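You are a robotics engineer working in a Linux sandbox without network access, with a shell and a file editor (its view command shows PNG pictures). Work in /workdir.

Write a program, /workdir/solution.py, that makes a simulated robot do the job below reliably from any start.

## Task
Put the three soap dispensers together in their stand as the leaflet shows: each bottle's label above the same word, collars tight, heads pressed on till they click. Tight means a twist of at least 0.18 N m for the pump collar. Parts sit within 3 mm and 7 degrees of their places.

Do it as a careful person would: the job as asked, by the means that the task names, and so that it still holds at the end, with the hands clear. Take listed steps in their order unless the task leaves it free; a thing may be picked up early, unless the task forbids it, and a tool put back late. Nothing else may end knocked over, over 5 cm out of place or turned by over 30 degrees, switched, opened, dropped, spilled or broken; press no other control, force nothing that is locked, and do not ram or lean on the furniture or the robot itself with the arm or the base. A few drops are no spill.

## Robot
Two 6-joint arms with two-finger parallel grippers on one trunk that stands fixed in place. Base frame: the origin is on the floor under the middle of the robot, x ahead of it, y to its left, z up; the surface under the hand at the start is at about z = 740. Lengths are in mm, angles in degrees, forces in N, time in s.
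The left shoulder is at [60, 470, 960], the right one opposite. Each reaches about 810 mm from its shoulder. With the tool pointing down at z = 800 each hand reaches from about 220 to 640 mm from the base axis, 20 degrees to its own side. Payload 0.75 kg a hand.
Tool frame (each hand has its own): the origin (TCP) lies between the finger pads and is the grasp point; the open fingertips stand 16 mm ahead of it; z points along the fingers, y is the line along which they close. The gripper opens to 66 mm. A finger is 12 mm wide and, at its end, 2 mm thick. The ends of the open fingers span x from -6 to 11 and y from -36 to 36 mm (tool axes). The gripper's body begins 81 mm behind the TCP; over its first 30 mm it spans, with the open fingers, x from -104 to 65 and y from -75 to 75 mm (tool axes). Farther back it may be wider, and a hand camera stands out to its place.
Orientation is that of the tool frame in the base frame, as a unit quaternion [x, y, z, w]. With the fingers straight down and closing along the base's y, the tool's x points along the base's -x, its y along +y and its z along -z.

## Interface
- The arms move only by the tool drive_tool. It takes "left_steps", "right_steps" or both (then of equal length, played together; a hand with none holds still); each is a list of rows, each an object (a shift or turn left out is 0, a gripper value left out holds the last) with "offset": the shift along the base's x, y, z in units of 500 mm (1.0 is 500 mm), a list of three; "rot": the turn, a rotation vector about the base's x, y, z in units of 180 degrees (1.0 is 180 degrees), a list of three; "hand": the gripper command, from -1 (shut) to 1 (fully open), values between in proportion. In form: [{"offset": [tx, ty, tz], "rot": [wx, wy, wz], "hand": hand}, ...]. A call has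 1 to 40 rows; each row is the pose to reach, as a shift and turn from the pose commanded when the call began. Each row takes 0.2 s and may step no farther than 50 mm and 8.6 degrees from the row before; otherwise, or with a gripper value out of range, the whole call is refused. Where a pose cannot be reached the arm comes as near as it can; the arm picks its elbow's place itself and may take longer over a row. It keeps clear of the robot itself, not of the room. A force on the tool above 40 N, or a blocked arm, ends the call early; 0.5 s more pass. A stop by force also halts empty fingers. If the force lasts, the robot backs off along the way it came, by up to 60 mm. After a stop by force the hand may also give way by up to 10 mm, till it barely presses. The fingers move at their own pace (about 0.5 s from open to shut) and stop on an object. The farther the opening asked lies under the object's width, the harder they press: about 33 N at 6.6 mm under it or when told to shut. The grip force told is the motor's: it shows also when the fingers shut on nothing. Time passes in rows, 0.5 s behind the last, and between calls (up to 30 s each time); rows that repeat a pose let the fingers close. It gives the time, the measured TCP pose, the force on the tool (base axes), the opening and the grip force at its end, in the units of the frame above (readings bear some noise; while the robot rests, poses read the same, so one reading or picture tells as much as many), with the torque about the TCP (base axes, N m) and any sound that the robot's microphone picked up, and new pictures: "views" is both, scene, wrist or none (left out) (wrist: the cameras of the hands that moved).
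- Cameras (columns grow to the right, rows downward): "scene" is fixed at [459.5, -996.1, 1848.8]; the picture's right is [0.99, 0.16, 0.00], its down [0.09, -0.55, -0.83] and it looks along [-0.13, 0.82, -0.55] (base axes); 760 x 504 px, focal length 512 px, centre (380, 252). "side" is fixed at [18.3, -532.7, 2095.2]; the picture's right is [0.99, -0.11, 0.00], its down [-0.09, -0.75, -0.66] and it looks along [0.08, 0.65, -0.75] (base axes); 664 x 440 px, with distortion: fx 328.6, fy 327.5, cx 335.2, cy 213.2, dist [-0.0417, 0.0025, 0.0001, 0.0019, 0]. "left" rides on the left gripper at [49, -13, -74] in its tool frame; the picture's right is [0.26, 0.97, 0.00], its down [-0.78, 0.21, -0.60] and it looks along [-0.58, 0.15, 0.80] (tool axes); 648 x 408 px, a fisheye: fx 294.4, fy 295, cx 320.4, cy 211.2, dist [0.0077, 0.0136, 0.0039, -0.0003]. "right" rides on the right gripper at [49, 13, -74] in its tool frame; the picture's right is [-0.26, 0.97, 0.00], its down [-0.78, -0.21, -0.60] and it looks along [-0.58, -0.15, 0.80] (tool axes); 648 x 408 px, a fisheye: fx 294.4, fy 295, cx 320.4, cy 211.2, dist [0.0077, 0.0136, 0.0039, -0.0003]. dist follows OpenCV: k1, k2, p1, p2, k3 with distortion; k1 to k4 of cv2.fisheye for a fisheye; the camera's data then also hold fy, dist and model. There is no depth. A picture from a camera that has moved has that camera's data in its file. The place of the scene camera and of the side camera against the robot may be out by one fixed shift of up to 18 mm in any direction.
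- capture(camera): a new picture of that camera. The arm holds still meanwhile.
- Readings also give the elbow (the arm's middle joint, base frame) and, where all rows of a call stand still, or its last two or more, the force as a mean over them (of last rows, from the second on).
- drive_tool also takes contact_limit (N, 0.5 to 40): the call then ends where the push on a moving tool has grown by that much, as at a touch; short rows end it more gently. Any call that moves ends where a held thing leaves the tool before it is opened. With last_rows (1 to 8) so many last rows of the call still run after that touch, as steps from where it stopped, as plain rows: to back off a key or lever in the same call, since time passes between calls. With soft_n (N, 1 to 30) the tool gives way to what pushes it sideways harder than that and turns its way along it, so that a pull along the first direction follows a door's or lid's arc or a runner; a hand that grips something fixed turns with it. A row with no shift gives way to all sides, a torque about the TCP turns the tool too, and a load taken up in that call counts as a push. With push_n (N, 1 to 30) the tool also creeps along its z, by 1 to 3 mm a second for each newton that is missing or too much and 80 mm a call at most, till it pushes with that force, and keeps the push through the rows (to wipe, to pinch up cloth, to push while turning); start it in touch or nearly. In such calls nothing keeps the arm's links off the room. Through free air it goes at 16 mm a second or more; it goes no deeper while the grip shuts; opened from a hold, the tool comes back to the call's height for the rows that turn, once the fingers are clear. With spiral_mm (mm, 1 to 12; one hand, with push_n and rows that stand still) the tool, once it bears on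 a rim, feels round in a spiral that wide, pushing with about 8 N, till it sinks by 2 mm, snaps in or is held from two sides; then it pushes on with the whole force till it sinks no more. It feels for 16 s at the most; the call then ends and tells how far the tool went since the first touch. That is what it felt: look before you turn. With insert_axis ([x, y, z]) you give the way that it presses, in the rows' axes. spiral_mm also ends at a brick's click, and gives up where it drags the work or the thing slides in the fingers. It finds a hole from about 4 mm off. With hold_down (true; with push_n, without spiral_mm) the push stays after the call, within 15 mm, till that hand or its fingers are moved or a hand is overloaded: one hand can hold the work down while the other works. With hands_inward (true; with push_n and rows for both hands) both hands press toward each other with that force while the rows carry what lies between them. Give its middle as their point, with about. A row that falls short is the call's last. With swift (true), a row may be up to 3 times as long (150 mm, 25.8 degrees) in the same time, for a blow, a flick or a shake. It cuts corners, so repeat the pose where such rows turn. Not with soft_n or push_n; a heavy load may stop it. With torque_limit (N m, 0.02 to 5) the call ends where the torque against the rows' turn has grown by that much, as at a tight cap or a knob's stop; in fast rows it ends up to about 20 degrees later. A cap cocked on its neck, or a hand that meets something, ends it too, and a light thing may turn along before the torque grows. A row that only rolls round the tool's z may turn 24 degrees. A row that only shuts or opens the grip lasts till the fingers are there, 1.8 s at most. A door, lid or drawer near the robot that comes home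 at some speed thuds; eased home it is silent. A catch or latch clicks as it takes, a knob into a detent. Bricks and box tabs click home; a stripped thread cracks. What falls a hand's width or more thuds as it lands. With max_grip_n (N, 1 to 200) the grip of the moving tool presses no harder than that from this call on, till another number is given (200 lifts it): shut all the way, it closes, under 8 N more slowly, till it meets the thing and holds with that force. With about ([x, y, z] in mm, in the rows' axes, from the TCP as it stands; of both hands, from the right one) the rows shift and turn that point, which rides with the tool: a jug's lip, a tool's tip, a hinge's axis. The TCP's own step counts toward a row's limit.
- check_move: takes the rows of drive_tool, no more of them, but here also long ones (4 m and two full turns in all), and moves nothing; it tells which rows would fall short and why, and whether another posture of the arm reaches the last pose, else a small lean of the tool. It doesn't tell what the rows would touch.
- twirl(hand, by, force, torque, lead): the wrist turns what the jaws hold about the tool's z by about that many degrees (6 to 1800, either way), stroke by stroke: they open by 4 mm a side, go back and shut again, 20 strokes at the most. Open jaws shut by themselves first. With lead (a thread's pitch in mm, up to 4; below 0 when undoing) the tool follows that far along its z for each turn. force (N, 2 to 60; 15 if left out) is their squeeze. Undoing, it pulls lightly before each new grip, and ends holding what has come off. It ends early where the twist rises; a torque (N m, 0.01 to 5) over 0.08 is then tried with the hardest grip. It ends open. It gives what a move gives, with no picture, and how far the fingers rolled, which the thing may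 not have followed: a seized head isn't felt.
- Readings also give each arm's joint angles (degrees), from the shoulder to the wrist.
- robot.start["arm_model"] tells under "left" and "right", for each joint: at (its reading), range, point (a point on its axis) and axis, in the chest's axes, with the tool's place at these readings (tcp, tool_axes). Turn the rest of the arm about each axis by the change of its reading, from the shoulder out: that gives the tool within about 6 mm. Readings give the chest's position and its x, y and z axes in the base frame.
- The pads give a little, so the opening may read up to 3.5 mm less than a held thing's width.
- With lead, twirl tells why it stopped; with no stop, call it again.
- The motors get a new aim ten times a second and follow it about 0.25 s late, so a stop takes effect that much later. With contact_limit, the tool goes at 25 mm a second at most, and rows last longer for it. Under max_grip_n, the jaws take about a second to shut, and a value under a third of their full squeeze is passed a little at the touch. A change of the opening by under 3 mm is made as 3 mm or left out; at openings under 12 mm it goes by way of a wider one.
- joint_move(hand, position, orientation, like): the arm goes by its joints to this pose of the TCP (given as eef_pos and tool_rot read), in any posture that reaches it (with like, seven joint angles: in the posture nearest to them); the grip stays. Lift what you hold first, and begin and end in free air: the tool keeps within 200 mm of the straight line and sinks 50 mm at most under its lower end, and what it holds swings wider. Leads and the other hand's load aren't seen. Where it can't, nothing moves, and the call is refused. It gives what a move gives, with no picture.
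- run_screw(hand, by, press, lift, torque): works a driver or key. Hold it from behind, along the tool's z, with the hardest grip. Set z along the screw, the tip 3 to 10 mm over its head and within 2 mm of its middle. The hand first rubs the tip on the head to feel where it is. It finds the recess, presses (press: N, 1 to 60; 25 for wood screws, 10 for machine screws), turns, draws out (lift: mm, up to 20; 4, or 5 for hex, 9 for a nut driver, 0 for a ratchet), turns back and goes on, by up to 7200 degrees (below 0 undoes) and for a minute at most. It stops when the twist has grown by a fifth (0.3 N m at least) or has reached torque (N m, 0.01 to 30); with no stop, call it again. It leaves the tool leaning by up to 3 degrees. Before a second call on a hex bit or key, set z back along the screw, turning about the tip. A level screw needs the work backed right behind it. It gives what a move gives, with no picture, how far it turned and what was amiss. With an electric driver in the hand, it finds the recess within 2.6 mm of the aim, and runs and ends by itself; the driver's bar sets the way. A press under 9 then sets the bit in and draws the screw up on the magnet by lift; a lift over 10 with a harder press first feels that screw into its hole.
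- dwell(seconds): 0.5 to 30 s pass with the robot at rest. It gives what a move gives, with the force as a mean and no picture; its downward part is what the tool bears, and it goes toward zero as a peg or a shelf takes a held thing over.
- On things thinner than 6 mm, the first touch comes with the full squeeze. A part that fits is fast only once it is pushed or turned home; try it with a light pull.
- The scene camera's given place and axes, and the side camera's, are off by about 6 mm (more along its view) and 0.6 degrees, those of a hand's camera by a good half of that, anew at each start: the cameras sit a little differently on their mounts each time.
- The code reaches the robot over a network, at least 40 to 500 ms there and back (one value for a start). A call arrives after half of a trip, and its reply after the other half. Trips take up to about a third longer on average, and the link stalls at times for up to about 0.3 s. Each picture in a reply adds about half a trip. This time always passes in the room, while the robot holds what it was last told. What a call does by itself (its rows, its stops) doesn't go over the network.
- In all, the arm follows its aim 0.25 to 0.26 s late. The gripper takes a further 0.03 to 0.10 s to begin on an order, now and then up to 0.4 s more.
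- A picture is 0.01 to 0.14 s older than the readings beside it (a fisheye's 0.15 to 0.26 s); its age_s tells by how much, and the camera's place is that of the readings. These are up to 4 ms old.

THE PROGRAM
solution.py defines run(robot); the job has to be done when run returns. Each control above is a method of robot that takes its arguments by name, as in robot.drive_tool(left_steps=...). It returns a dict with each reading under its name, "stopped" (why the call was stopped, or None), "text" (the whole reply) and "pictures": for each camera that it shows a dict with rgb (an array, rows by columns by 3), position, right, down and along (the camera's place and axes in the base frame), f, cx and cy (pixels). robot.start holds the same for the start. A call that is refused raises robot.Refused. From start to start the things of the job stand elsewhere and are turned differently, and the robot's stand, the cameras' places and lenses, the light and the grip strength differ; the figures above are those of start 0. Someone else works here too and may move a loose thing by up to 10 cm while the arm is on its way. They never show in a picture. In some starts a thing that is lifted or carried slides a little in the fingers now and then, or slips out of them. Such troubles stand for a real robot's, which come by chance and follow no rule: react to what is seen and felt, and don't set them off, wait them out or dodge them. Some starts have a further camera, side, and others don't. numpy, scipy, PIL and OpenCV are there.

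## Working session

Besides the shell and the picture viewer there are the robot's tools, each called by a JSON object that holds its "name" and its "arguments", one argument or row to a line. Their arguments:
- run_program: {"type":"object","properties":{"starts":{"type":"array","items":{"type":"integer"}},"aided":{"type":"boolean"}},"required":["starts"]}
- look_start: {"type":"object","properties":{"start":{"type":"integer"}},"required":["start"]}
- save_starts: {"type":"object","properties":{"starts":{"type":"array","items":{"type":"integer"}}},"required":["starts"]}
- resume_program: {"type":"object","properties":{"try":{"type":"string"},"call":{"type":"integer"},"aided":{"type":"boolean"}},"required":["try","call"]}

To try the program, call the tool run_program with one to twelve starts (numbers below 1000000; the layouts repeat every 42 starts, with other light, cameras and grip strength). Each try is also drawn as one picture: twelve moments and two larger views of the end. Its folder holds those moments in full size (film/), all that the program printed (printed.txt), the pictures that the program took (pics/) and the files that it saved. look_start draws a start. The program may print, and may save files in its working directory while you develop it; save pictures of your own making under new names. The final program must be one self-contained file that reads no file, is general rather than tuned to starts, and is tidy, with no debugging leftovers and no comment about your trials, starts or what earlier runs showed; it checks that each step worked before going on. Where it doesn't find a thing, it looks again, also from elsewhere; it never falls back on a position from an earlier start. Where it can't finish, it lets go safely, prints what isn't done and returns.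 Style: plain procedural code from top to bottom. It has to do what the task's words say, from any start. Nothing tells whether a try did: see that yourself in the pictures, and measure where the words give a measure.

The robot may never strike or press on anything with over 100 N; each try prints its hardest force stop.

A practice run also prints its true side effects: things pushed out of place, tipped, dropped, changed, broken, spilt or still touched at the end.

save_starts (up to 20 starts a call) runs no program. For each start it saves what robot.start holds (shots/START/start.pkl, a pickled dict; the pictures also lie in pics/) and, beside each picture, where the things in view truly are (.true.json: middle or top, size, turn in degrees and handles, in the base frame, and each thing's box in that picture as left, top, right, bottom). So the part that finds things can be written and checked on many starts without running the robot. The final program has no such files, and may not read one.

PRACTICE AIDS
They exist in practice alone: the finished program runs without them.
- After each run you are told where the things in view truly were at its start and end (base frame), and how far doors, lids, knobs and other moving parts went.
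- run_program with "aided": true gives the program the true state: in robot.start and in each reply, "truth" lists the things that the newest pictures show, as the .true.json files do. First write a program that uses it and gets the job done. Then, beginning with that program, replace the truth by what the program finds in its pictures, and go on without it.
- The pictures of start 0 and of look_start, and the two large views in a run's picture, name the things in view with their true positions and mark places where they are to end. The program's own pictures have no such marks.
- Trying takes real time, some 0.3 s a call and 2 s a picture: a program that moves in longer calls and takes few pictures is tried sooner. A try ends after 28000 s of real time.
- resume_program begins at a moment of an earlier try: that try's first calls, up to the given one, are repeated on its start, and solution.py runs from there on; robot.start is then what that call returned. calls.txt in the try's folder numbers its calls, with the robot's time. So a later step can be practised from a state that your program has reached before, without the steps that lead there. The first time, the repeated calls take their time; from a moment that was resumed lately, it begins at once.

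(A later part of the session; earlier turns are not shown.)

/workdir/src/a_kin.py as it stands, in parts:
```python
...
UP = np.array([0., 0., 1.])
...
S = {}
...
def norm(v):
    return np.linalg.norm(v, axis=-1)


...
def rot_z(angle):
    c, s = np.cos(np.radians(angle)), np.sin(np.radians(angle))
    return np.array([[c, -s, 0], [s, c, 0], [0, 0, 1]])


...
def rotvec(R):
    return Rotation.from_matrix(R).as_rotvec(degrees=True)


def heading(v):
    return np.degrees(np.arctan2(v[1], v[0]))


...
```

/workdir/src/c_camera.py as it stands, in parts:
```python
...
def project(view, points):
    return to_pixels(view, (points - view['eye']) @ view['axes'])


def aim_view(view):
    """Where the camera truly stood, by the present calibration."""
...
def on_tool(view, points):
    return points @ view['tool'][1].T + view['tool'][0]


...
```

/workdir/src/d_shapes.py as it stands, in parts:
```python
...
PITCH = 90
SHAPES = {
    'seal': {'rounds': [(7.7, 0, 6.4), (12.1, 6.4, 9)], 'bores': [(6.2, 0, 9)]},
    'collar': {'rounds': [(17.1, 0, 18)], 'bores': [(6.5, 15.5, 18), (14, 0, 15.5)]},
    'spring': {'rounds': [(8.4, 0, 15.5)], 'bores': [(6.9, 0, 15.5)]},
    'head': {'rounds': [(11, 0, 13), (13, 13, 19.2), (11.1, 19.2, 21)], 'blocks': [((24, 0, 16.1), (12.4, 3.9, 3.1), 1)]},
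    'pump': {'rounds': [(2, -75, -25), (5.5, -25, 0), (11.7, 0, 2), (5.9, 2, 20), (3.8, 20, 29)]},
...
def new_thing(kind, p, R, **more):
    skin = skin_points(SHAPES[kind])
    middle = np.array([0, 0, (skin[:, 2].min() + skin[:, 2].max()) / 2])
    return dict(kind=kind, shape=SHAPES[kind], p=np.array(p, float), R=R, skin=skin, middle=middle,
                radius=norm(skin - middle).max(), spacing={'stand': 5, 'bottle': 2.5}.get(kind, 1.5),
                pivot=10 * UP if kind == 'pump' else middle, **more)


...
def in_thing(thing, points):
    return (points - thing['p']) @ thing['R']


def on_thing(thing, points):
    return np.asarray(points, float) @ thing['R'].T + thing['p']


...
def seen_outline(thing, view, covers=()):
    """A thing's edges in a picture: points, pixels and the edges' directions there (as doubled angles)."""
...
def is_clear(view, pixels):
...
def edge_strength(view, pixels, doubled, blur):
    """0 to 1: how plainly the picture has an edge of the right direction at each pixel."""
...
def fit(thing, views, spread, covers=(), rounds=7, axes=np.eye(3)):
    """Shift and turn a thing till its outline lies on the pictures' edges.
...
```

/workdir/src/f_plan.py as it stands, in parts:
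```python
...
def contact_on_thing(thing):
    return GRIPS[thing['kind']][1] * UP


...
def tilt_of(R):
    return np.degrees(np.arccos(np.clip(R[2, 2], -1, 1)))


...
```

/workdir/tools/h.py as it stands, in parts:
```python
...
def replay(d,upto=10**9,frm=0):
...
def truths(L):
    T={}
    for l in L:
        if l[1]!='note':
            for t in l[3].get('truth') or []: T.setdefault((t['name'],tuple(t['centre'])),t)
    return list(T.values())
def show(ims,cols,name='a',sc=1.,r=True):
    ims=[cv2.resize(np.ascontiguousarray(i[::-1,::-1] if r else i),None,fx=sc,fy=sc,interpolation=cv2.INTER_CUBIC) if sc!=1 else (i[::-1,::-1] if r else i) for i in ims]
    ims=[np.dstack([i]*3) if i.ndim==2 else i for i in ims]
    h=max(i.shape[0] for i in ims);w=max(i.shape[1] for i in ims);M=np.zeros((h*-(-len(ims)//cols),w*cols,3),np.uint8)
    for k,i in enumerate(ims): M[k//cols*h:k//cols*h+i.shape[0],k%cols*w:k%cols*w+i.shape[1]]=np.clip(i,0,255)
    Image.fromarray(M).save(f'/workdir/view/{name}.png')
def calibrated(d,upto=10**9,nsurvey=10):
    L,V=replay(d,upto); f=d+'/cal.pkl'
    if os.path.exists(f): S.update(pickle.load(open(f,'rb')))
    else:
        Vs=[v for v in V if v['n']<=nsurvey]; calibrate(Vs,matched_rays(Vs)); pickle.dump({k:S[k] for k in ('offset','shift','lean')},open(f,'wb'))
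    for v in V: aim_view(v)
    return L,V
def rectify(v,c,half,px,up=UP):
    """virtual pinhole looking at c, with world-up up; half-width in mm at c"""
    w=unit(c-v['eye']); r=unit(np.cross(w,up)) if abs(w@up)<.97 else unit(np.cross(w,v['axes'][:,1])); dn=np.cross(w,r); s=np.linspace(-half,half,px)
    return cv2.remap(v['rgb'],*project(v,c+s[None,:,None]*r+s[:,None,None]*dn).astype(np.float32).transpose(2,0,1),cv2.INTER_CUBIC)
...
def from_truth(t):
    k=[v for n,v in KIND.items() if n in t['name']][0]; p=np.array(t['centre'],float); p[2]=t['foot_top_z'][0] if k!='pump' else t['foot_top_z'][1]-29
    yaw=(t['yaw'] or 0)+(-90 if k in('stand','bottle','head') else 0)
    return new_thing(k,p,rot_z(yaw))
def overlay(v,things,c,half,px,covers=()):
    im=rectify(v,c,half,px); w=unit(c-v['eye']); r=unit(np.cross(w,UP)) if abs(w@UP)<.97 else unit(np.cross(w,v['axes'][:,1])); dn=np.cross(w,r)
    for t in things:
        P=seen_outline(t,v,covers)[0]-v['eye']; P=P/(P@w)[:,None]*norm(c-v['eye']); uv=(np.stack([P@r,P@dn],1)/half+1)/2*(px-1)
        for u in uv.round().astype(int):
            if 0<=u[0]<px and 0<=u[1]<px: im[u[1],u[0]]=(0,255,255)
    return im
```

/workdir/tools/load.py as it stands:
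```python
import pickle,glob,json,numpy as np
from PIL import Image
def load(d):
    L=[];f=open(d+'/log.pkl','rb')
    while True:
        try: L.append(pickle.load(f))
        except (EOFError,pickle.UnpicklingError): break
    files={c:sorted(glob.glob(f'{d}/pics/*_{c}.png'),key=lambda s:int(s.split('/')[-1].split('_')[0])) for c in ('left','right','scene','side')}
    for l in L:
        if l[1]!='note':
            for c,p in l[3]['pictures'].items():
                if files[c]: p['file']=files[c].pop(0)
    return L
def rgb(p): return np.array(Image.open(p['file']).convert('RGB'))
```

```bash
cd /workdir; for s in 24 4; do echo == $s; cut -c1-420 runs/010_start$s/dev.txt; done
```

```text
== 24
10 59s shift [-2.24 -2.24 -1.01]
12 81s plan bottle 1.6448519204404484 left
14 87s look bottle left tilt 0 [ 0.16 -0.38 -1.07] 0.56 z-board -1.8
16 91s settle 1 [ 0.38  0.16 -0.7 ]
17 92s grip 49.0 28.0 []
18 94s in hand [-0.79  0.56  0.4 ] [-0.24  0.38  0.22] 0.60 172 gap 49.0 (array([ 0. , -0.1,  1.7]), 21.0, 0, [787.0, 895.0])
19 100s in hand [ 0.04 -0.02 -0.48] [-0.2  -0.59  0.  ] 0.57 173 gap 49.0 (array([-0.7,  2.5,  1.1]), -84.0, 2, [814.0, 924.0])
19 100s target stand [-1.12  0.87  0.01] 0.59 33
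23 107s settle 3 [-0.34 -0.33 -0.42]
24 111s SPIRAL bottle [ 3.48 -3.27  5.19] [7.4, -4.3, 4.6] ['the left tool went since the first touch: [-0.1, -1.3, -17.1]', 'stopped in row 2 (left hand): it sank and bears again, or is held from two sides; the commanded pose is now the measured one'] (array([-3.6,  1.6,  2.1]), -84.0, 2, [764.0, 872.0])
27 116s released bottle (array([ 1.9, -1.6,  7.3]), -84.0, 0, [764.0, 871.0]) []
27 116s plan seal 0.44851184003258854 left
29 125s look seal left tilt 0 [ 0.18 -0.05 -0.37] 0.69 z-board -0.2
33 131s settle 3 [0.33 0.01 0.01]
34 133s grip 23.1 12.4 []
35 135s in hand [-0.76  0.04  0.69] [-0.29 -2.87 -0.35] 0.66 97 gap 23.1 (array([-1.3,  0.3,  0.7]), 21.0, 1, [795.0, 805.0])
36 138s in hand [-0.51  0.08  1.04] [-0.18 -1.45  0.23] 0.73 99 gap 23.1 (array([-2.3,  0.3,  2.4]), 12.0, 3, [883.0, 894.0])
36 138s target bottle [ 3.07 -2.21  1.28] 0.65 123
37 140s settle 0 [ 0.58 -0.07  0.23]
38 159s SPIRAL seal [ 3.29 -1.27  4.03] [3.0, -1.6, 15.8] ['the left tool went since the first touch: [1.1, -0.6, 0.2]'] (array([-2.5,  0.8,  3.7]), 14.0, 1, [865.0, 875.0])
41 164s released seal (array([-2.2,  0.6,  7.7]), 14.0, 0, [865.0, 874.0]) []
41 164s plan pump 67.19217064652408 left
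43 172s look pump left tilt 24 [-0.66  1.03 -0.74] 0.63 z-board 84.8
45 175s settle 1 [-0.12 -0.34  0.25]
46 177s grip 10.0 28.3 []
47 180s in hand [-0.09 -0.47  0.74] [ 0.26 -0.62  0.02] 0.63 176 gap 10.0 (array([-0.2, -0.7,  4.8]), -91.0, 1, [848.0, 954.0])
48 184s in hand [-0.25  0.16  0.66] [-0.64 -0.3   0.44] 0.55 177 gap 10.0 (array([-1.2,  0.3,  4.3]), -69.0, 2, [874.0, 980.0])
48 184s target seal [ 0.34 -0.04  0.26] 0.76 69
49 185s settle 0 [ 0.35  0.35 -0.45]
54 194s tube in [ 0.23 -0.39 28.62]
55 213s SPIRAL pump [ 4.29 -2.41  6.81] [-3.4, 3.2, 13.1] ['the left tool went since the first touch: [-0.1, -0.1, -1.2]'] (array([-2.8,  1. ,  5.6]), -68.0, 4, [802.0, 909.0])
58 218s released pump (array([-2.5, -0.4, 10.5]), -69.0, 0, [802.0, 907.0]) []
58 218s plan collar 0.4306069653392858 left
60 225s look collar left tilt 0 [ 0.11 -0.15 -0.43] 0.54 z-board -0.5
63 230s settle 2 [-0.15  0.47  0.2 ]
64 232s grip 33.1 16.5 []
65 234s in hand [-1.78 -0.02  0.33] [ 0.47 -0.03  0.08] 0.50 140 gap 33.1 (array([-1.5,  0.8,  0.6]), 100.0, 1, [794.0, 813.0])
66 238s in hand [-0.11  0.05  0.24] [0.13 0.08 0.46] 0.53 140 gap 33.1 (array([-2. ,  0.6,  2.2]), 121.0, 1, [914.0, 933.0])
66 238s target pump [-0.6  -0.35  0.31] 0.65 191
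68 241s settle 1 [0.14 0.31 1.21]
69 248s SPIRAL collar [ 4.92 -2.64  8.2 ] [4.2, -1.9, 1.6] ['the left tool went since the first touch: [2.6, -1.5, -19.7]', 'stopped in row 2 (left hand): it sank and bears again, or is held from two sides; the commanded pose is now the measured one'] (array([ -3.5,   0.6, -11.3]), 91.0, 65, [851.0, 902.0])
72 253s released collar (array([ 167.4,  -18.1, -114. ]), -134.0, 0, [740.0, 758.0]) []
73 256s collar at [0.83 1.16 0.68] 0.3983140376681131 1.3541318810218779
79 338s TWIRL [ 4.3  -3.21 -8.42] 65.8 [-0.09, -0.04, 0.04] None ['fingers rolled: 152.0', 'strokes: 5']
80 364s TWIRL [ 5.71 -5.74 -3.99] 19.2 [-0.01, 0.33, 0.08] the grip shut on nothing ['fingers rolled: 0.0', 'strokes: 1', 'stopped: the grip shut on nothing']
== 4
10 56s shift [ 6.16 -6.39  2.16]
12 80s plan bottle 1.9641440359833138 left
14 84s look bottle left tilt 0 [ 1.18  0.33 -0.65] 0.66 z-board 0.7
17 89s settle 2 [-0.07  0.3  -0.1 ]
18 90s grip 49.0 33.1 []
19 92s in hand [-0.74  0.17 -0.86] [-0.01  0.08 -0.25] 0.62 172 gap 49.0 (array([-2.8,  0.7, -1.5]), -168.0, 0, [793.0, 900.0])
20 98s in hand [-0.11 -0.07 -0.43] [-0.1  -0.57  0.05] 0.63 171 gap 49.0 (array([ 2.7,  2.6, -1.5]), 86.0, 2, [797.0, 906.0])
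20 98s target stand [ 0.52  0.79 -0.58] 0.66 42
25 105s settle 4 [-0.65  0.4   0.48]
26 114s SPIRAL bottle [ 0.75 -2.33  6.38] [10.2, -8.1, 6.1] ['the left tool went since the first touch: [0.6, 1.0, -17.6]', 'stopped in row 2 (left hand): it sank and bears again, or is held from two sides; the commanded pose is now the measured one'] (array([ 1.1,  2.3, -0.2]), 86.0, 1, [764.0, 871.0])
29 119s released bottle (array([ 1.9, -0. ,  6.1]), 86.0, 0, [764.0, 871.0]) []
29 119s plan seal 0.6465265921065546 left
31 127s look seal left tilt 0 [ 1.13 -0.33  0.19] 0.69 z-board 0.7
36 134s settle 4 [-0.62 -0.5  -0.46]
37 136s grip 23.2 12.5 []
38 138s in hand [-0.86 -0.01  0.24] [-0.34 -3.34 -0.07] 0.74 91 gap 23.2 (array([-1.6,  0.4, -0. ]), 174.0, 1, [795.0, 804.0])
39 142s in hand [-0.15  0.1   0.27] [-0.16 -1.83 -0.17] 0.78 92 gap 23.2 (array([ 2.1,  2.2, -0.2]), 140.0, 3, [881.0, 891.0])
39 142s target bottle [ 0.58 -1.71  0.2 ] 0.67 133
45 149s settle 5 [-0.71  1.25 -2.78]
46 167s SPIRAL seal [ 0.8  -0.35  6.75] [-15.4, 11.0, 9.5] ['the left tool went since the first touch: [0.8, -0.6, -0.5]'] (array([ 1.5,  2. , -0.2]), 138.0, 1, [865.0, 875.0])
49 171s released seal (array([1.3, 1.7, 6.5]), 142.0, 0, [865.0, 874.0]) []
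49 171s plan pump 93.56349414876182 left
51 181s look pump left tilt 45 [ 0.22 -1.18 -0.1 ] 0.67 z-board 87.3
54 186s settle 2 [-0.15 -0.78  0.39]
55 188s grip 10.1 33.2 []
56 190s in hand [ 0.61  0.81 -1.76] [ 0.58 -6.38 -0.22] 0.50 26 gap 10.1 (array([ 6.1,  3.1, -0.4]), -91.0, 1, [841.0, 946.0])
57 195s in hand [1.33 0.76 0.43] [ 0.08  6.09 -0.02] 0.59 26 gap 10.1 (array([ 2.1, -2.3, -0.1]), -156.0, 9, [889.0, 997.0])
57 195s target seal [0. 0. 0.] 0.00 0
59 198s settle 1 [ 0.06  0.56 -1.29]
65 207s tube in [-0.4   0.26 28.89]
66 225s SPIRAL pump [ 3.2  -1.32 12.81] [-1.6, 2.3, 13.1] ['the left tool went since the first touch: [0.9, -0.5, -0.5]'] (array([ 3.1,  0. , -1.5]), -154.0, 2, [802.0, 908.0])
69 230s released pump (array([ 2.3, -0.3, 10.3]), -154.0, 0, [802.0, 907.0]) []
69 230s plan collar 0.5216837841227918 left
71 238s look collar left tilt 0 [1.09 0.28 0.7 ] 0.70 z-board 2.5
76 246s settle 4 [-0.13 -0.66 -0.37]
77 248s grip 32.8 18.9 []
78 250s in hand [-0.42  0.07 -1.09] [ 0.08 -0.6   0.15] 0.52 138 gap 32.8 (array([-3.4,  0.9, -3.6]), 10.0, 0, [792.0, 810.0])
79 255s in hand [-0.13  0.06  0.21] [ 0.   -0.26  0.93] 0.56 139 gap 32.8 (array([ 1.8,  3. , -0.1]), -39.0, 0, [915.0, 933.0])
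79 255s target pump [ 1.74 -2.97  0.13] 0.84 49
83 260s settle 3 [ 0.54 -0.13  0.12]
84 267s SPIRAL collar [-0.29  0.9   8.48] [-4.4, 2.5, 0.2] ['the left tool went since the first touch: [-1.4, 0.5, -5.7]', 'stopped in row 2 (left hand): it sank and bears again, or is held from two sides; the commanded pose is now the measured one'] (array([-0.2,  2.8,  5.4]), -46.0, 0, [868.0, 886.0])
87 271s released collar (array([-0.5,  3.7, 13.8]), -46.0, 0, [868.0, 886.0]) []
88 273s collar at [-1.97  1.38 12.  ] 0.5399058334783006 1.0669846257873077
91 308s TWIRL [ -2.72   1.6  -12.56] 33.1 [0.1, 0.24, 0.08] the arm has no room for the strokes ['fingers rolled: 163.0', 'strokes: 5', 'stopped: the arm has no room for the strokes']
```

```bash
cd /workdir; for s in 12 39; do echo == $s; cut -c1-300 runs/010_start$s/dev.txt | grep -v "plan\|settle\|look"; done; cat > /tmp/a.py <<'E'
exec(open('/workdir/tools/h.py').read())
L=[l for l in load('runs/010_start12') if l[1]!='note']
print(L[-1][4]-L[0][4],L[-1][5])
print(' '.join('%d:%.0f/%.0f%s'%(b[0],b[4]-a[4],b[3]['clock']-a[3]['clock'],'p'*len(b[3]['pictures'])) for a,b in zip(L,L[1:])))
E
python /tmp/a.py
```

```text
== 12
10 58s shift [-0.08 -1.59  2.47]
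18 92s grip 49.0 33.1 []
19 94s in hand [-1.85 -0.09 -0.2 ] [ 0.25 -0.16 -0.35] 0.62 172 gap 49.0 (array([-1.1, -1.1, -0.3]), -83.0, 1, [793.0, 901.0])
20 100s in hand [ 0.18 -0.21 -0.33] [-0.04 -0.16  0.18] 0.68 171 gap 49.0 (array([ 2.6, -0.9, -3.1]), -93.0, 2, [790.0, 900.0])
20 100s target stand [-0.83  0.45  0.21] 0.65 203
23 123s SPIRAL bottle [ 3.77 -1.38  8.36] [14.0, -13.2, 9.5] ['the left tool went since the first touch: [-0.4, 3.1, 0.4]'] (array([-1.4,  2.9, -2.1]), -92.0, 2, [764.0, 873.0])
26 129s released bottle (array([3.4, 5.5, 6.2]), -92.0, 8, [764.0, 877.0]) []
33 144s grip 23.1 12.8 []
34 146s in hand [-1.1   0.03  0.35] [-0.03 -3.5  -0.05] 0.73 95 gap 23.1 (array([-0.3,  0.4, -0.4]), 153.0, 1, [794.0, 804.0])
35 150s in hand [-0.1   0.07  0.09] [-0.13 -1.05  0.  ] 0.79 95 gap 23.1 (array([ 1.5, -0.1, -0.8]), 150.0, 3, [882.0, 892.0])
35 150s target bottle [ 0.34  2.54 -0.08] 0.44 144
42 164s SPIRAL seal [-0.48  0.65  3.85] [6.6, -4.6, 2.8] ['the left tool went since the first touch: [1.1, 2.4, -6.9]', 'stopped in row 2 (left hand): it sank and bears again, or is held from two sides; the commanded pose is now the measured one'] (array([ 4.6, -3.7,  7.8]), 170.0, 31, [870.0, 890.0
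45 171s released seal (array([ 7.1, -7. , -2.4]), 175.0, 79, [856.0, 887.0]) []
50 183s grip 10.2 32.5 []
51 186s in hand [-0.13 -0.4   0.04] [ 0.53 -1.4  -0.1 ] 0.57 166 gap 10.2 (array([ 3.2, -1.5,  0.2]), -93.0, 1, [849.0, 954.0])
52 189s in hand [ 0.31  0.18 -0.07] [-0.04 -0.45 -0.32] 0.55 166 gap 10.2 (array([2.5, 0. , 1.4]), -65.0, 1, [880.0, 986.0])
52 189s target seal [-0.52 -0.3  -0.1 ] 0.53 24
58 199s tube in [-0.82 -0.27 27.87]
59 218s SPIRAL pump [ 1.38 -3.39  6.43] [7.7, -5.5, 8.9] ['the left tool went since the first touch: [-2.3, 1.2, -0.4]'] (array([ 1.2, -0.4,  1.3]), -64.0, 1, [799.0, 904.0])
62 224s released pump (array([ 2.6, -2.7,  7.7]), -64.0, 0, [799.0, 904.0]) []
68 239s grip 33.0 18.5 []
69 241s in hand [-0.11  0.05 -0.6 ] [ 0.24  0.13 -0.23] 0.54 137 gap 33.0 (array([-1.7, -0.3, -1.1]), -125.0, 0, [790.0, 808.0])
70 248s in hand [ 0.06 -0.02 -0.3 ] [ 0.28 -0.2  -0.09] 0.57 136 gap 33.0 (array([ 2.4,  0.2, -2.9]), 37.0, 3, [913.0, 934.0])
70 248s target pump [ 0.43 -3.31  0.55] 0.63 191
73 258s SPIRAL collar [ 1.46  3.52 13.37] [9.2, -6.4, 5.1] ['the left tool went since the first touch: [1.8, 3.7, -20.7]', 'stopped in row 2 (left hand): it sank and bears again, or is held from two sides; the commanded pose is now the measured one'] (array([  1.2,  -0.3, -11.2]), 22.0, 48, [856.0, 
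76 264s released collar (array([2.6, 6.3, 2.2]), 21.0, 52, [856.0, 899.0]) []
77 270s collar at [ 0.04 -0.15  0.44] 0.26301251371851175 0.7182129560385058
84 313s TWIRL [ 6.5  2.6 -3.2] 37.4 [-0.02, 0.17, -0.02] the twist at the wrist rose to the torque asked for ['fingers rolled: 85.0', 'strokes: 4', 'stopped: the twist at the wrist rose to the torque asked for']
85 315s twirled (array([-14.4,  62.3, -67.8]), 12.0, 180, [786.0, 804.0])
91 333s grip 0.0 17.8 []
92 335s in hand [-4.13  0.2  -1.8 ] [ 1.55 -4.8   0.44] 0.00 0 gap 0.0 (array([ 41.2,  78.4, -42.7]), 125.0, 0, [752.0, 768.0])
93 342s in hand [ 0.01 -0.04 -0.  ] [ 0.1   0.02 -0.01] 0.00 0 gap 0.0 (array([ -96.5,   25.3, -159.3]), 176.0, 0, [752.0, 768.0])
93 342s target pump [-2.26  2.2  -0.02] 0.48 80
95 362s SPIRAL spring [ 2.69 -0.77 28.83] [-11.5, 6.0, 6.3] ['the left tool went since the first touch: [-0.5, 1.7, -0.2]'] (array([-101.4,   46.5, -148.6]), 176.0, 0, [752.0, 768.0])
98 368s released spring (array([ -98.7,   45.8, -119.8]), 176.0, 0, [752.0, 768.0]) []
105 384s grip 24.5 32.9 []
106 386s in hand [ 0.04  0.19 -0.83] [-0.33  0.25  0.2 ] 0.68 148 gap 24.5 (array([ 1.7, -0.7, -1.1]), 81.0, 1, [793.0, 815.0])
107 394s in hand [ 0.51 -0.16 -1.04] [-0.19  0.73 -0.41] 0.65 147 gap 24.5 (array([ 2. , -1. , -3.5]), -92.0, 3, [919.0, 944.0])
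107 394s target pump [ 2.08 -2.89 -0.02] 0.50 71
114 408s SPIRAL head [ 0.16 -4.66 -2.72] [-8.5, 6.1, -3.4] ['the left tool went since the first touch: [-2.1, -3.6, -16.9]', 'stopped in row 2 (left hand): it sank and bears again, or is held from two sides; the commanded pose is now the measured one'] (array([ 14.5,  -0.5, -25. ]), -95.0, 72, [854.
117 414s released head (array([ 11.7,  -2.8, -25.7]), -93.0, 78, [856.0, 908.0]) []
== 39
10 55s shift [-1.08 -2.72  2.8 ]
21 94s grip 49.0 33.3 []
22 96s in hand [-0.33  0.75 -1.63] [-0.46  0.34 -0.3 ] 0.60 170 gap 49.0 (array([ 1. ,  0.3, -2.7]), -14.0, 1, [784.0, 892.0])
23 101s in hand [-0.21 -0.02 -0.22] [-0.17 -0.44 -0.17] 0.62 170 gap 49.0 (array([ 3.3,  1.1, -1.8]), -90.0, 2, [801.0, 910.0])
23 101s target stand [-1.38 -0.18 -0.38] 0.53 26
29 127s SPIRAL bottle [ 2.88 -3.2   6.77] [5.9, -6.5, 9.6] ['the left tool went since the first touch: [-0.8, 0.5, -0.5]'] (array([-0.8,  4.1, -0.6]), -88.0, 1, [764.0, 871.0])
32 132s released bottle (array([2.1, 0.9, 6.2]), -88.0, 0, [764.0, 871.0]) []
38 146s grip 23.4 12.3 []
39 148s in hand [-0.86  0.1   0.48] [-0.27 -3.3  -0.03] 0.72 95 gap 23.4 (array([0.8, 0.5, 1.3]), -75.0, 0, [793.0, 802.0])
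40 155s in hand [-0.47  0.16  0.46] [-0.19 -1.74 -0.15] 0.74 96 gap 23.4 (array([ 2.6,  0.4, -0.3]), 75.0, 2, [880.0, 890.0])
40 155s target bottle [ 0.59 -0.59 -0.03] 0.54 124
45 178s SPIRAL seal [ 3.45 -2.65  8.86] [-10.3, 9.4, 10.6] ['the left tool went since the first touch: [0.7, -0.2, -0.3]'] (array([ 3.1,  1.2, -0.3]), 75.0, 14, [867.0, 882.0])
48 182s released seal (array([1.5, 0.5, 6.6]), 78.0, 0, [865.0, 874.0]) []
55 204s grip 10.1 32.6 []
56 207s in hand [-1.63 -0.69 -0.58] [-0.06 -2.88  1.01] 0.37 14 gap 10.1 (array([ 4.8, -0.1,  0.3]), -89.0, 0, [841.0, 946.0])
58 219s in hand [-0.31 -0.12 -0.15] [ 0.92 -0.76  1.24] 0.51 20 gap 10.1 (array([ 0.9, -1. ,  1.9]), -163.0, 2, [880.0, 987.0])
58 219s target seal [0. 0. 0.] 0.00 0
1621.721734046936 34.739294402
1:7/3pp 2:7/3pp 3:11/6pp 4:12/6pp 5:18/9pp 6:18/6pp 7:19/6pp 8:19/6pp 9:18/8pp 10:18/5pp 11:57/19 12:9/4 13:7/2p 14:9/1p 15:7/3 16:3/1 17:3/1 18:5/2 19:8/2p 20:24/5p 21:7/2 22:4/1 23:109/20p 24:15/3 25:9/2 26:8/1p 27:21/4p 28:9/2p 29:5/3 30:2/1 31:2/1 32:4/1 33:6/2 34:8/2p 35:14/4p 36:7/2 37:6/1 38:6/1 39:6/1 40:6/1 41:8/1 42:43/7p 43:12/2 44:11/2 45:7/2p 46:15/5p 47:8/1p 48:5/2 49:3/1 50:5/2 51:16/3p 52:13/3p 53:4/2 54:4/1 55:10/3 56:3/1 57:4/1 58:4/1 59:105/20p 60:10/2 61:6/2 62:8/2p 63:14/5p 64:9/3p 65:8/2 66:3/1 67:3/1 68:5/2 69:9/2p 70:27/8p 71:10/2 72:6/1 73:35/6p 74:11/2 75:4/2 76:7/2p 77:16/6p 78:8/3 79:7/1 80:7/1 81:5/1 82:8/1 83:6/1 84:157/34 85:10/2p 86:20/8p 87:11/3p 88:7/2 89:3/1 90:3/1 91:8/3 92:7/2p 93:21/7p 94:4/2 95:107/18p 96:9/2 97:4/2 98:6/2p 99:16/6p 100:8/2p 101:6/3 102:2/1 103:2/1 104:3/1 105:4/1 106:8/2p 107:31/8p 108:13/2 109:7/1 110:7/1 111:7/1 112:7/1 113:7/1 114:37/6p 115:11/2 116:4/2 117:6/2p 118:16/8
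```

```bash
cd /workdir; cat >> tools/h.py <<'E'
def logged(d):
    L,V=replay(d); S.update([l[3] for l in L if l[1]=='note' and l[2]=='cal'][0])
    for v in V: aim_view(v)
    return L,V
def view_at(V,n,h=None): return [v for v in V if v['n']<=n and (h is None or v['hand']==h)][-1]
E
cat > /tmp/a.py <<'E'
exec(open('/workdir/tools/h.py').read())
L,V=logged('runs/010_start24'); ims=[]
N=[l for l in L if l[1]=='note']
for l in N:
    if l[2]=='target':
        held=[m for m in N if m[0]==l[0] and m[2]=='held'][0][3][1]; v=view_at(V,l[0],l[3][0]); t=l[3][1]
        c=(on_thing(held,contact_on_thing(held))*2+on_thing(t,t['skin'][:,2].max()*UP)*(t['kind']!='stand')+(t['kind']=='stand')*held['p'])/3
        ims.append(overlay(v,[held,t],c,50,390))
for n in (24,38,55,69,27,41,58,72):
    v=view_at(V,n,'left'); ims.append(rectify(v,on_tool(v,np.array([0,0,25 if n in(24,38,55,69) else 55])),40,390))
show(ims,4,r=False)
E
python /tmp/a.py
```

```text
(no output)
```

View /workdir/view/a.png

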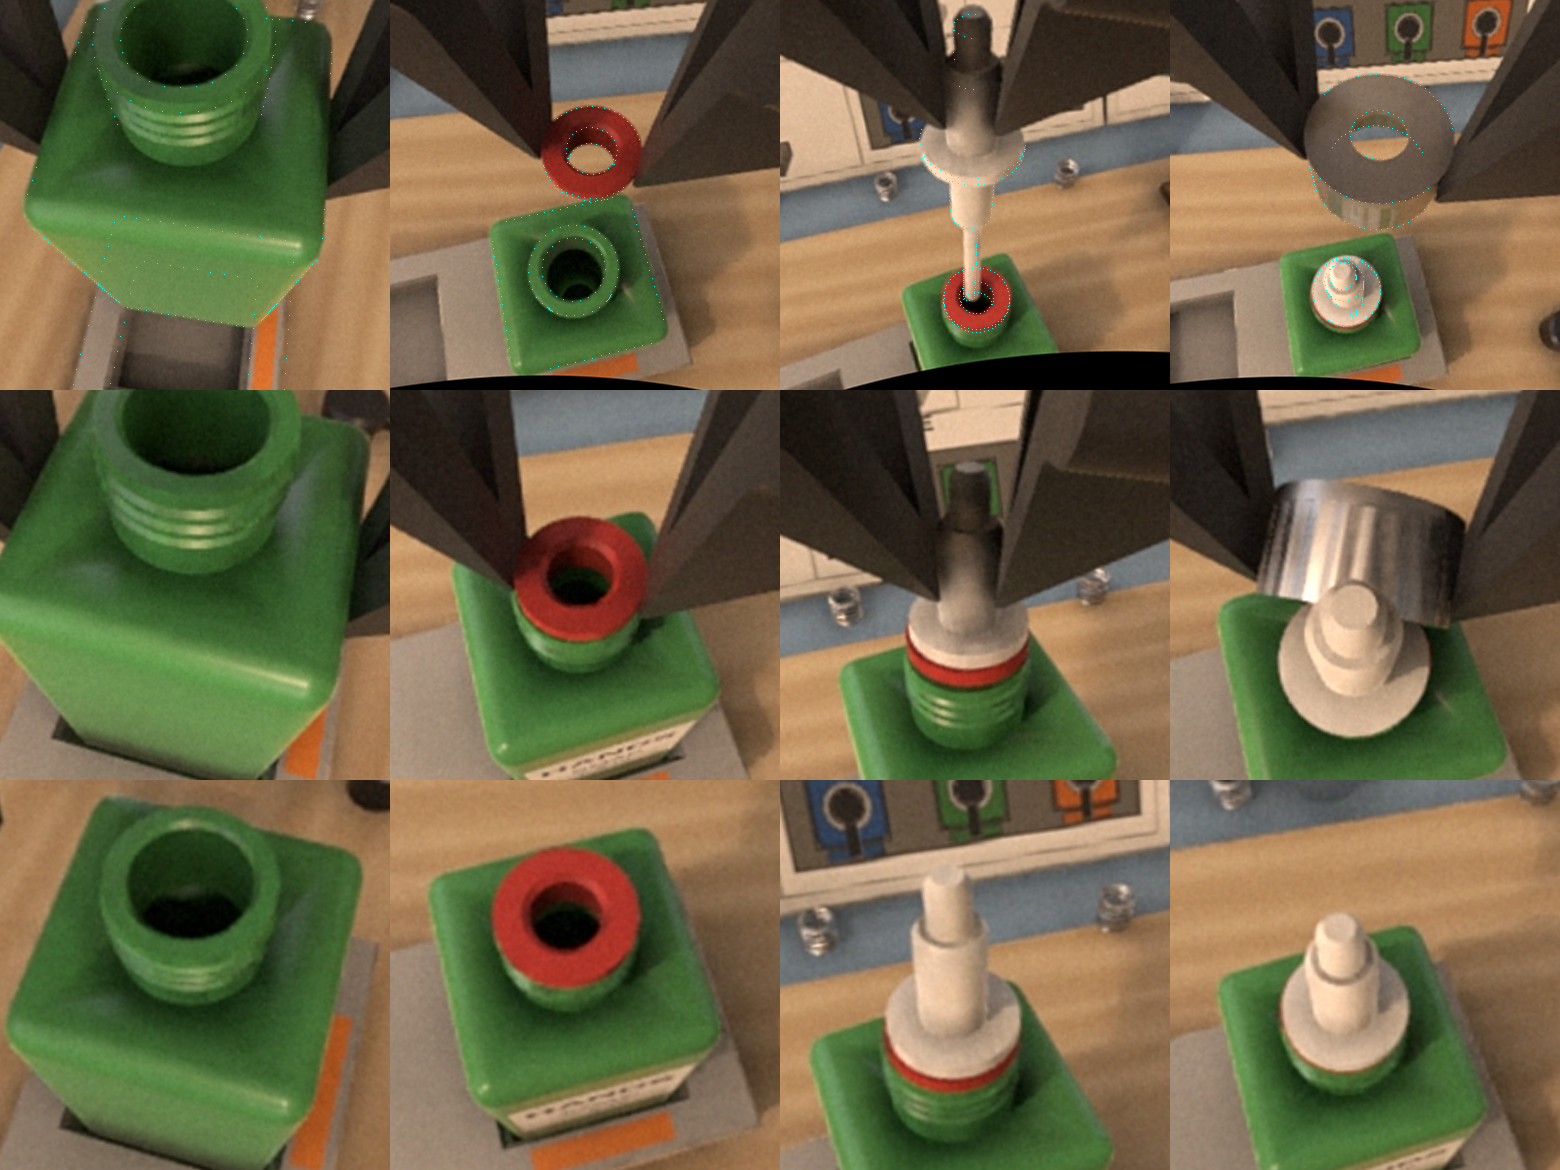

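```bash
cd /workdir; cat > /tmp/a.py <<'E'
exec(open('/workdir/tools/h.py').read())
L,V=logged('runs/010_start12'); ims=[]
for n in (93,107,114,117):
    v=view_at(V,n,'left'); ims.append(rectify(v,np.array([498.,191,806]),30,390))
for n in (114,117):
    v=view_at(V,n,'left'); ims.append(rectify(v,np.array([514.,128,885]),35,390))
for d in ('runs/008_start18','runs/008_start37'):
    L,V=calibrated(d,nsurvey=9); t=[t for t in truths(L) if 'head' in t['name'] and t['tilt']][0]; print(t)
    f=fit(from_truth([u for u in truths(L) if 'collar' in u['name'] and not u['tilt']][0]),V[:12],[6,4,2,0,0,0])
    c=np.array(t['centre'],float)
    vs=sorted([v for v in V if is_clear(v,project(v,c))],key=lambda v:norm(v['eye']-c))[:3]
    ims+=[rectify(v,c,40,390) for v in vs]
show(ims,4,r=False)
E
python /tmp/a.py
```

```text
{'name': 'pump head', 'centre': [653.0, 169.0, 749.0], 'size': [26.0, 49.0, 21.0], 'yaw': 107.0, 'tilt': 80, 'foot_top_z': [729.0, 770.0]}
{'name': 'pump head', 'centre': [653.0, -318.0, 749.0], 'size': [26.0, 49.0, 21.0], 'yaw': 61.0, 'tilt': 80, 'foot_top_z': [729.0, 770.0]}
```

View /workdir/view/a.png

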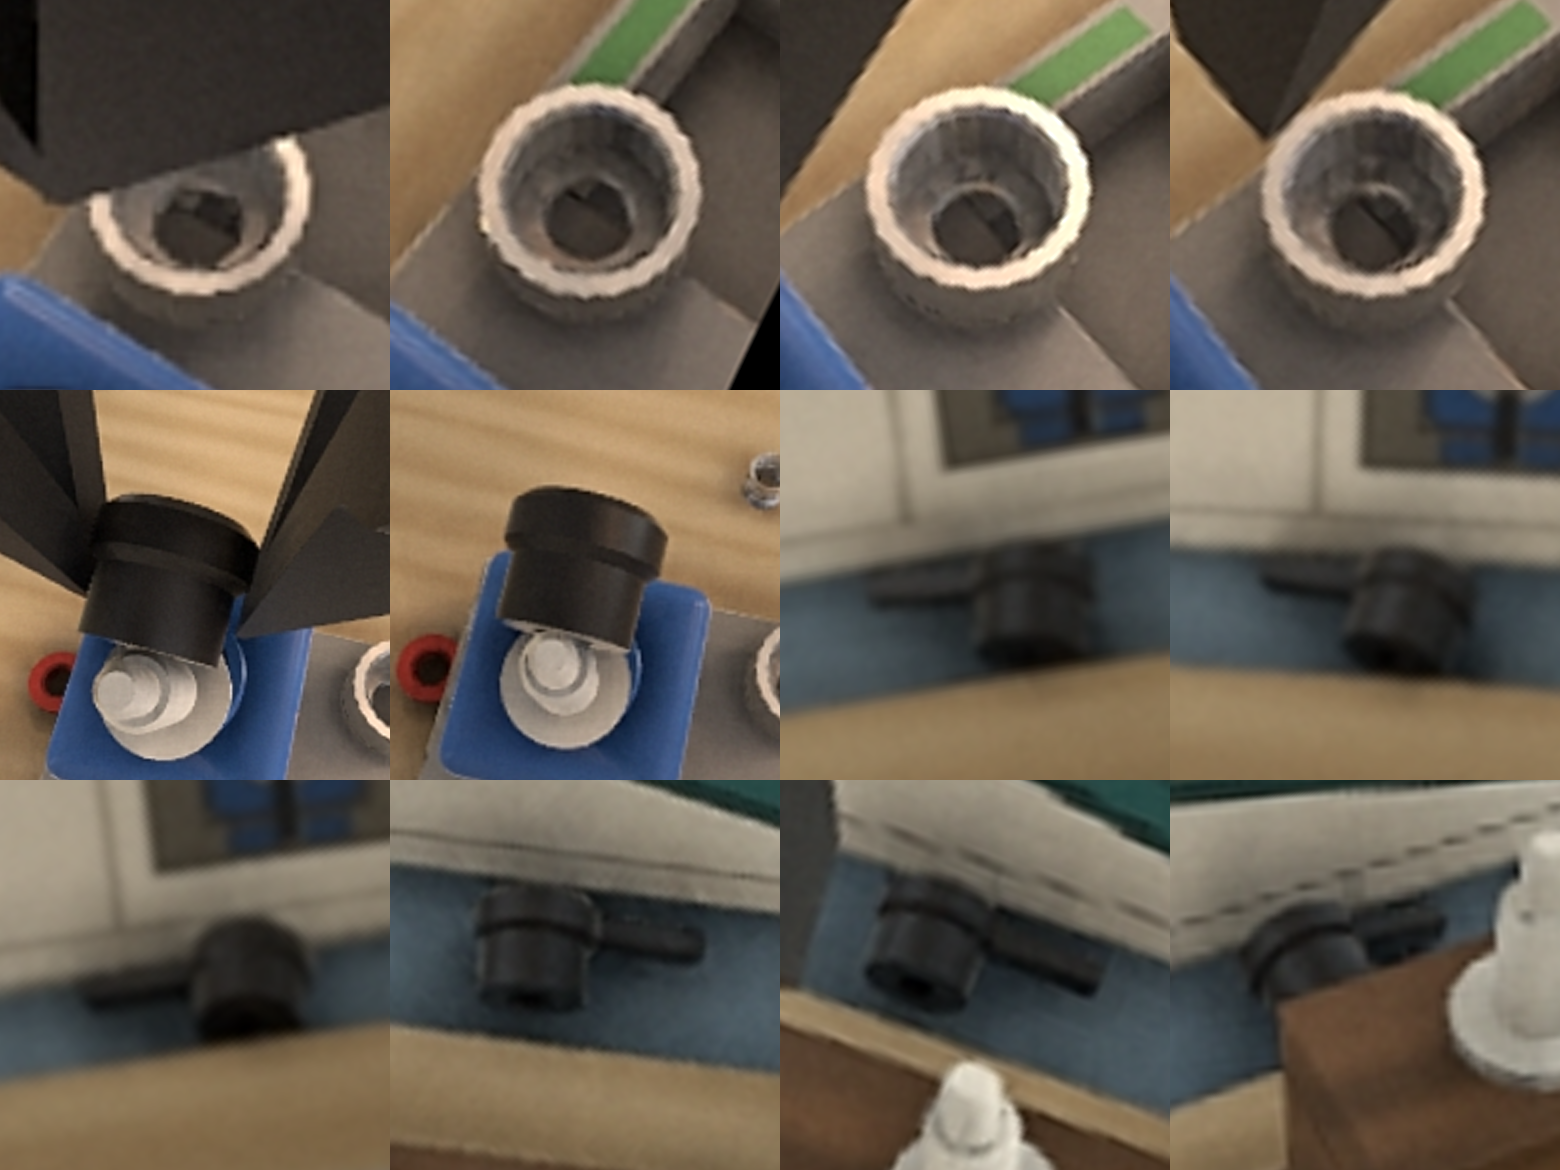

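```bash
cd /workdir; cat > /tmp/a.py <<'E'
exec(open('/workdir/tools/h.py').read())
from scipy.optimize import minimize
def score(t,views,covers=()):
    s=0;n=0
    for v in views:
        P,px,db=seen_outline(t,v,covers)
        if len(P)>5: s+=edge_strength(v,px[None],db,.7).sum(); n+=len(P)
    return s/n
for d,ns in (('runs/010_start24',(58,66,72)),('runs/010_start4',(69,79))):
    L,V=logged(d); vs=[view_at(V,n,'left') for n in ns]
    N=[l for l in L if l[1]=='note' and l[2]=='target']
    b=new_thing('bottle',N[1][3][1]['p']+[0,0,5],N[1][3][1]['R']); vb=[view_at(V,n[0],'left') for n in N[1:2]]+[view_at(V,l[0],'left') for l in L if l[1]=='note' and l[2]=='released'][:2]
    b=fit(b,vb,[1,1,2,1,1,1]); b=fit(b,vb,[.3,.3,.5,.3,.3,.3]); print('bottle',b['p'],b['score'],tilt_of(b['R']))
    s=fit(new_thing('seal',on_thing(b,[0,0,100.6]),np.eye(3)),vb[-1:]+[view_at(V,N[2][0],'left')],[1,1,1,1,1,0]); print('seal',in_thing(b,s['p']),s['score'])
    def part(r,lo,hi): 
        SHAPES['x']={'rounds':[(r,lo,hi)]}; return new_thing('x',on_thing(b,[0,0,110]),np.eye(3))
    for r,lo,hi in ((11.7,0,3),(5.9,8,21),(3.8,24,31)):
        best=max((fit(part(rr,lo,hi),vs,[1,1,2,0,0,0]) for rr in (r-.3,r,r+.3)),key=lambda f:f['score']); print(best['shape'],in_thing(b,on_thing(best,[0,0,hi])),best['score'])
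    st=N[0][3][1]; vv=[v for v in V if v['hand']=='left' and norm(v['eye']-st['p'])<330]
    for hw in (25.5,26,26.5,27):
        sh=dict(SHAPES['stand'],pockets=[((0,k*PITCH,23),(hw,hw,11),0) for k in (-1,0,1)]); f=fit(dict(st,shape=sh),vv,[.7,.7,.7,0,0,.3]); print(hw,f['p'],f['score'],in_thing(f,b['p']))
E
python /tmp/a.py
```

```text
bottle [485.36 237.45 760.34] 0.6479889982860487 0.2775668022412283
seal [  0.5  -0.4 100.6] 0.711396490807248
{'rounds': [(12.0, 0, 3)]} [  0.62   0.11 111.08] 0.7084800200597194
{'rounds': [(5.6000000000000005, 8, 21)]} [ -0.4   -0.05 131.73] 0.40869140034407536
{'rounds': [(3.5, 24, 31)]} [  1.21  -0.6  140.89] 0.444868028804456
25.5 [473.84 328.07 749.04] 0.47480631943351626 [-1.61 91.34 11.3 ]
26 [473.81 328.25 749.01] 0.49285039417877924 [-1.6  91.52 11.33]
26.5 [473.94 328.22 749.22] 0.5020418656377066 [-1.44 91.48 11.12]
27 [473.97 328.21 749.33] 0.5045352076692367 [-1.41 91.46 11.02]
bottle [505.8  149.09 765.8 ] 0.6470644584476364 0.4542546367888945
seal [  0.18  -0.33 101.12] 0.7965421840320897
{'rounds': [(12.0, 0, 3)]} [ -0.37  -1.11 111.28] 0.6508588065592936
{'rounds': [(5.9, 8, 21)]} [ -2.08  -1.53 131.55] 0.3063628270541889
{'rounds': [(4.1, 24, 31)]} [  0.6   -1.1  140.87] 0.25434232015446345
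25.5 [512.59 239.7  753.41] 0.5279216106297673 [  0.6  -90.86  12.39]
26 [512.61 239.8  753.54] 0.5442419094711375 [  0.62 -90.96  12.25]
26.5 [512.62 239.79 753.73] 0.5599426038892803 [  0.64 -90.95  12.06]
27 [512.69 239.79 753.78] 0.5656953426205515 [  0.6  -90.96  12.02]
```

```bash
cd /workdir; cat > /tmp/a.py <<'E'
exec(open('/workdir/tools/h.py').read())
from scipy.optimize import minimize
def score(t,views,covers=()):
    s=0;n=0
    for v in views:
        P,px,db=seen_outline(t,v,covers)
        if len(P)>5: s+=edge_strength(v,px[None],db,.7).sum(); n+=len(P)
    return s/n
D=[]
for d in ('runs/010_start24','runs/010_start4','runs/010_start12','runs/010_start39'):
    L,V=logged(d); N=[l for l in L if l[1]=='note' and l[2]=='target']; st=N[0][3][1]
    vv=sorted([v for v in V if v['n']<18 and is_clear(v,project(v,st['p']))],key=lambda v:norm(v['eye']-st['p']))[:4]
    for v in vv: is_clear(v,np.zeros(2))
    sh=dict(SHAPES['stand'],pockets=[((0,k*91,23),(26.5,26.5,11),0) for k in (-1,0,1)]); st=fit(dict(st,shape=sh,spacing=3),vv,[1,1,1,0,0,.5]); D.append((st,vv))
for pitch in (90,91,92,93):
    print(pitch,[round(np.mean([score(dict(st,shape=dict(SHAPES['stand'],pockets=[((0,k*pitch,23),(hw,hw,11),0) for k in (-1,0,1)])),vv) for st,vv in D]),3) for hw in (25.5,26,26.5,27,27.5)])
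for w in (39,39.5,40,40.5,41):
    print(w,[round(np.mean([score(dict(st,shape=dict(st['shape'],blocks=[((0,0,17),(w,l,17),1)])),vv) for st,vv in D]),3) for l in (134,134.5,135,135.5,136)])
E
python /tmp/a.py
```

```text
90 [np.float64(0.609), np.float64(0.622), np.float64(0.627), np.float64(0.625), np.float64(0.615)]
91 [np.float64(0.603), np.float64(0.618), np.float64(0.624), np.float64(0.623), np.float64(0.613)]
92 [np.float64(0.583), np.float64(0.598), np.float64(0.606), np.float64(0.607), np.float64(0.599)]
93 [np.float64(0.563), np.float64(0.572), np.float64(0.576), np.float64(0.578), np.float64(0.573)]
39 [np.float64(0.623), np.float64(0.626), np.float64(0.626), np.float64(0.624), np.float64(0.62)]
39.5 [np.float64(0.627), np.float64(0.629), np.float64(0.63), np.float64(0.627), np.float64(0.622)]
40 [np.float64(0.621), np.float64(0.624), np.float64(0.624), np.float64(0.621), np.float64(0.616)]
40.5 [np.float64(0.605), np.float64(0.608), np.float64(0.607), np.float64(0.604), np.float64(0.599)]
41 [np.float64(0.578), np.float64(0.581), np.float64(0.581), np.float64(0.578), np.float64(0.573)]
```

```bash
cd /workdir; cat > tools/dims.py <<'E'
exec(open('/workdir/tools/h.py').read())
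def mk(kind,x):
    if kind=='seal': return {'rounds':[(x[0],0,x[1]),(12.1,x[1],9)],'bores':[(x[2],0,x[3]),(x[4],x[3],9)]}
    if kind=='collar': return {'rounds':[(17.1,0,x[0])],'bores':[(x[1],x[2],x[0]),(13.3,0,x[2])]}
    if kind=='pump': return {'rounds':[(x[0],x[1],x[2]),(x[3],x[2],0),(11.8,0,x[4]),(x[5],x[4],x[6]),(x[7],x[6],x[8])]}
    if kind=='head': return {'rounds':[(x[0],0,x[1]),(13,x[1],x[2]),(x[3],x[2],21)],'blocks':[((24,0,x[4]),(x[5],x[6],x[7]),1)]}
    if kind=='bottle': return {'rounds':[(x[0],88,107)],'bores':[(x[1],60,107)],'blocks':[((0,0,x[2]),(24.9,24.9,x[2]),x[3])]}
    if kind=='spring': return {'rounds':[(8.4,0,x[0])],'bores':[(x[1],0,x[0])]}
X0=dict(seal=[7.7,6.4,6.2,8.2,7],collar=[18,6.5,15.5],pump=[2,-74,-25,5.5,2,5.9,21,3.8,30.5],head=[11,13,19.2,11.1,16.1,12.4,3.9,3.1],bottle=[12.6,8.8,44.8,4.6],spring=[15.5,6.9])
D={k:[] for k in X0}
for d in sorted(glob.glob('runs/010*')):
    L,V=logged(d)
    for l in L:
        if l[1]=='note' and l[2]=='held':
            t=l[3][1]; v=view_at(V,l[0],l[3][0]); is_clear(v,np.zeros(2))
            if t['count']>60 and t['score']>.45 and abs(v['gap'])>5 and not any(u['p'] is t['p'] for u,_ in D[t['kind']]):
                if not [m for m in L if m[0]==l[0] and m[1]=='note' and m[2]=='target']: t['R']=rot_z(heading(t['R'][:,0])); D[t['kind']].append((t,[v]))
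        if l[1]=='note' and l[2]=='target' and l[3][1]['score']>.6 and l[3][1]['count']>60 and l[3][1]['kind'] in('bottle',):
            D[l[3][1]['kind']].append((l[3][1],[view_at(V,l[0],l[3][0])]))
for d in ('runs/009_start57','runs/009_start64'):
    L,V=calibrated(d); G={}
    for l in L:
        if l[1]=='note' and l[2]=='shot': G.setdefault(l[3]['name'],(l[3],[]))[1].append(view_at(V,l[0]))
    for t,vs in G.values():
        t=from_truth(t)
        if t['kind']=='head': t['p']-=t['R']@[11.7,0,0]
        for v in vs: is_clear(v,np.zeros(2))
        t=fit(t,vs,[7,4,3,0,0,2]); 
        if t['kind']!='pump': D[t['kind']]+=[(fit(t,[v],[1,1,1,0,0,0]),[v]) for v in vs]
        else: D['pump'].append((t,vs[:2]))
def fast(t,vs,shape):
    t=dict(t,shape=shape); best=0
    return fit(t,vs,[.35,.35,.35,0,0,0],rounds=2)['score']
for k in sys.argv[1:]:
    x=np.array(X0[k],float); data=[(fit(dict(t,shape=mk(k,x)),vs,[1,1,1,0,0,0]),vs) for t,vs in D[k]]; data=[(t,vs) for t,vs in data if t['score']>.4]
    f=lambda x:np.mean([fast(t,vs,mk(k,x)) for t,vs in data]); b=f(x); print(k,len(data),b,flush=True)
    for step in (.6,.3):
        for i in range(len(x)):
            for sg in (1,-1):
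                y=x.copy(); y[i]+=sg*step; s=f(y); moved=False
                while s>b+.001: x,b=y,s; y=x.copy(); y[i]+=sg*step; s=f(y); moved=True
                if moved: break
        data=[(fit(dict(t,shape=mk(k,x)),vs,[.5,.5,.5,0,0,0]),vs) for t,vs in data]; b=f(x)
    print(k,x,b,flush=True)
    print('  tilt bias',np.array([rotvec(vs[0]['tool'][1].T@fit(t,vs,[1,1,1,3,3,0])['R']@t['R'].T@vs[0]['tool'][1])[:2] for t,vs in data]).T,flush=True)
E
(python tools/dims.py seal collar spring bottle > /tmp/d1.txt 2>&1 &) ; python tools/dims.py pump head; sleep 20; cat /tmp/d1.txt
```

```text
pump 4 0.5435541376153175
pump [  2.6 -73.4 -25.    5.5   1.7   5.9  21.    3.8  30.5] 0.5687552452430253
  tilt bias [[ 0.36  0.05  0.34  0.01]
 [-1.16 -0.42 -0.13 -0.28]]
head 11 0.6517502808172352
head [11.  13.  19.2 11.1 16.1 12.4  3.9  3.1] 0.6522212115128276
  tilt bias [[-1.15 -1.42 -0.44  0.06  0.28 -0.22  0.47  0.33 -0.52  0.01 -0.13]
 [ 0.66 -3.14  0.24 -0.5  -0.02 -0.36 -0.99 -0.04 -0.69  0.34  1.45]]
seal 12 0.6920492032406845
seal [7.7 6.4 6.5 7.9 6.1] 0.7145006918449767
  tilt bias [[-0.7  -0.58 -1.09 -1.2   0.06  0.34 -0.05 -0.17 -2.6  -0.06  0.59  0.2 ]
 [-3.12 -2.93 -3.57 -2.33 -0.51 -0.61 -0.11  0.88 -1.62 -0.12 -0.35  0.24]]
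collar 11 0.5991059865397854
collar [18.   6.5 14.3] 0.6109699393320568
  tilt bias [[ 0.28  0.15 -0.47 -1.52 -0.65  0.11  0.02 -0.15  0.43 -0.05 -0.03]
 [-0.58 -1.28 -0.99 -0.78 -0.08 -0.08 -0.2   0.36 -0.37 -0.26  0.25]]
spring 8 0.6019386498954884
spring [15.5  6.9] 0.6028424625555096
  tilt bias [[-0.57 -0.82  0.48 -0.77 -0.61  0.38  0.08 -0.1 ]
 [-0.43 -0.25  0.54 -2.74 -1.87 -1.6   3.91  2.04]]
bottle 16 0.6605296986939257
bottle [12.3  8.8 44.8  4. ] 0.6682321856438425
  tilt bias [[ 0.03 -0.36  0.07 -0.49 -0.13 -0.56  0.    0.26  0.29  0.34  0.4  -0.02  0.05 -0.14  0.12  0.25]
 [-0.47  0.56 -0.62  0.29 -0.44 -0.04 -0.33  0.34  0.25  0.43  2.42 -0.31 -0.78  1.12  1.16  1.5 ]]
```

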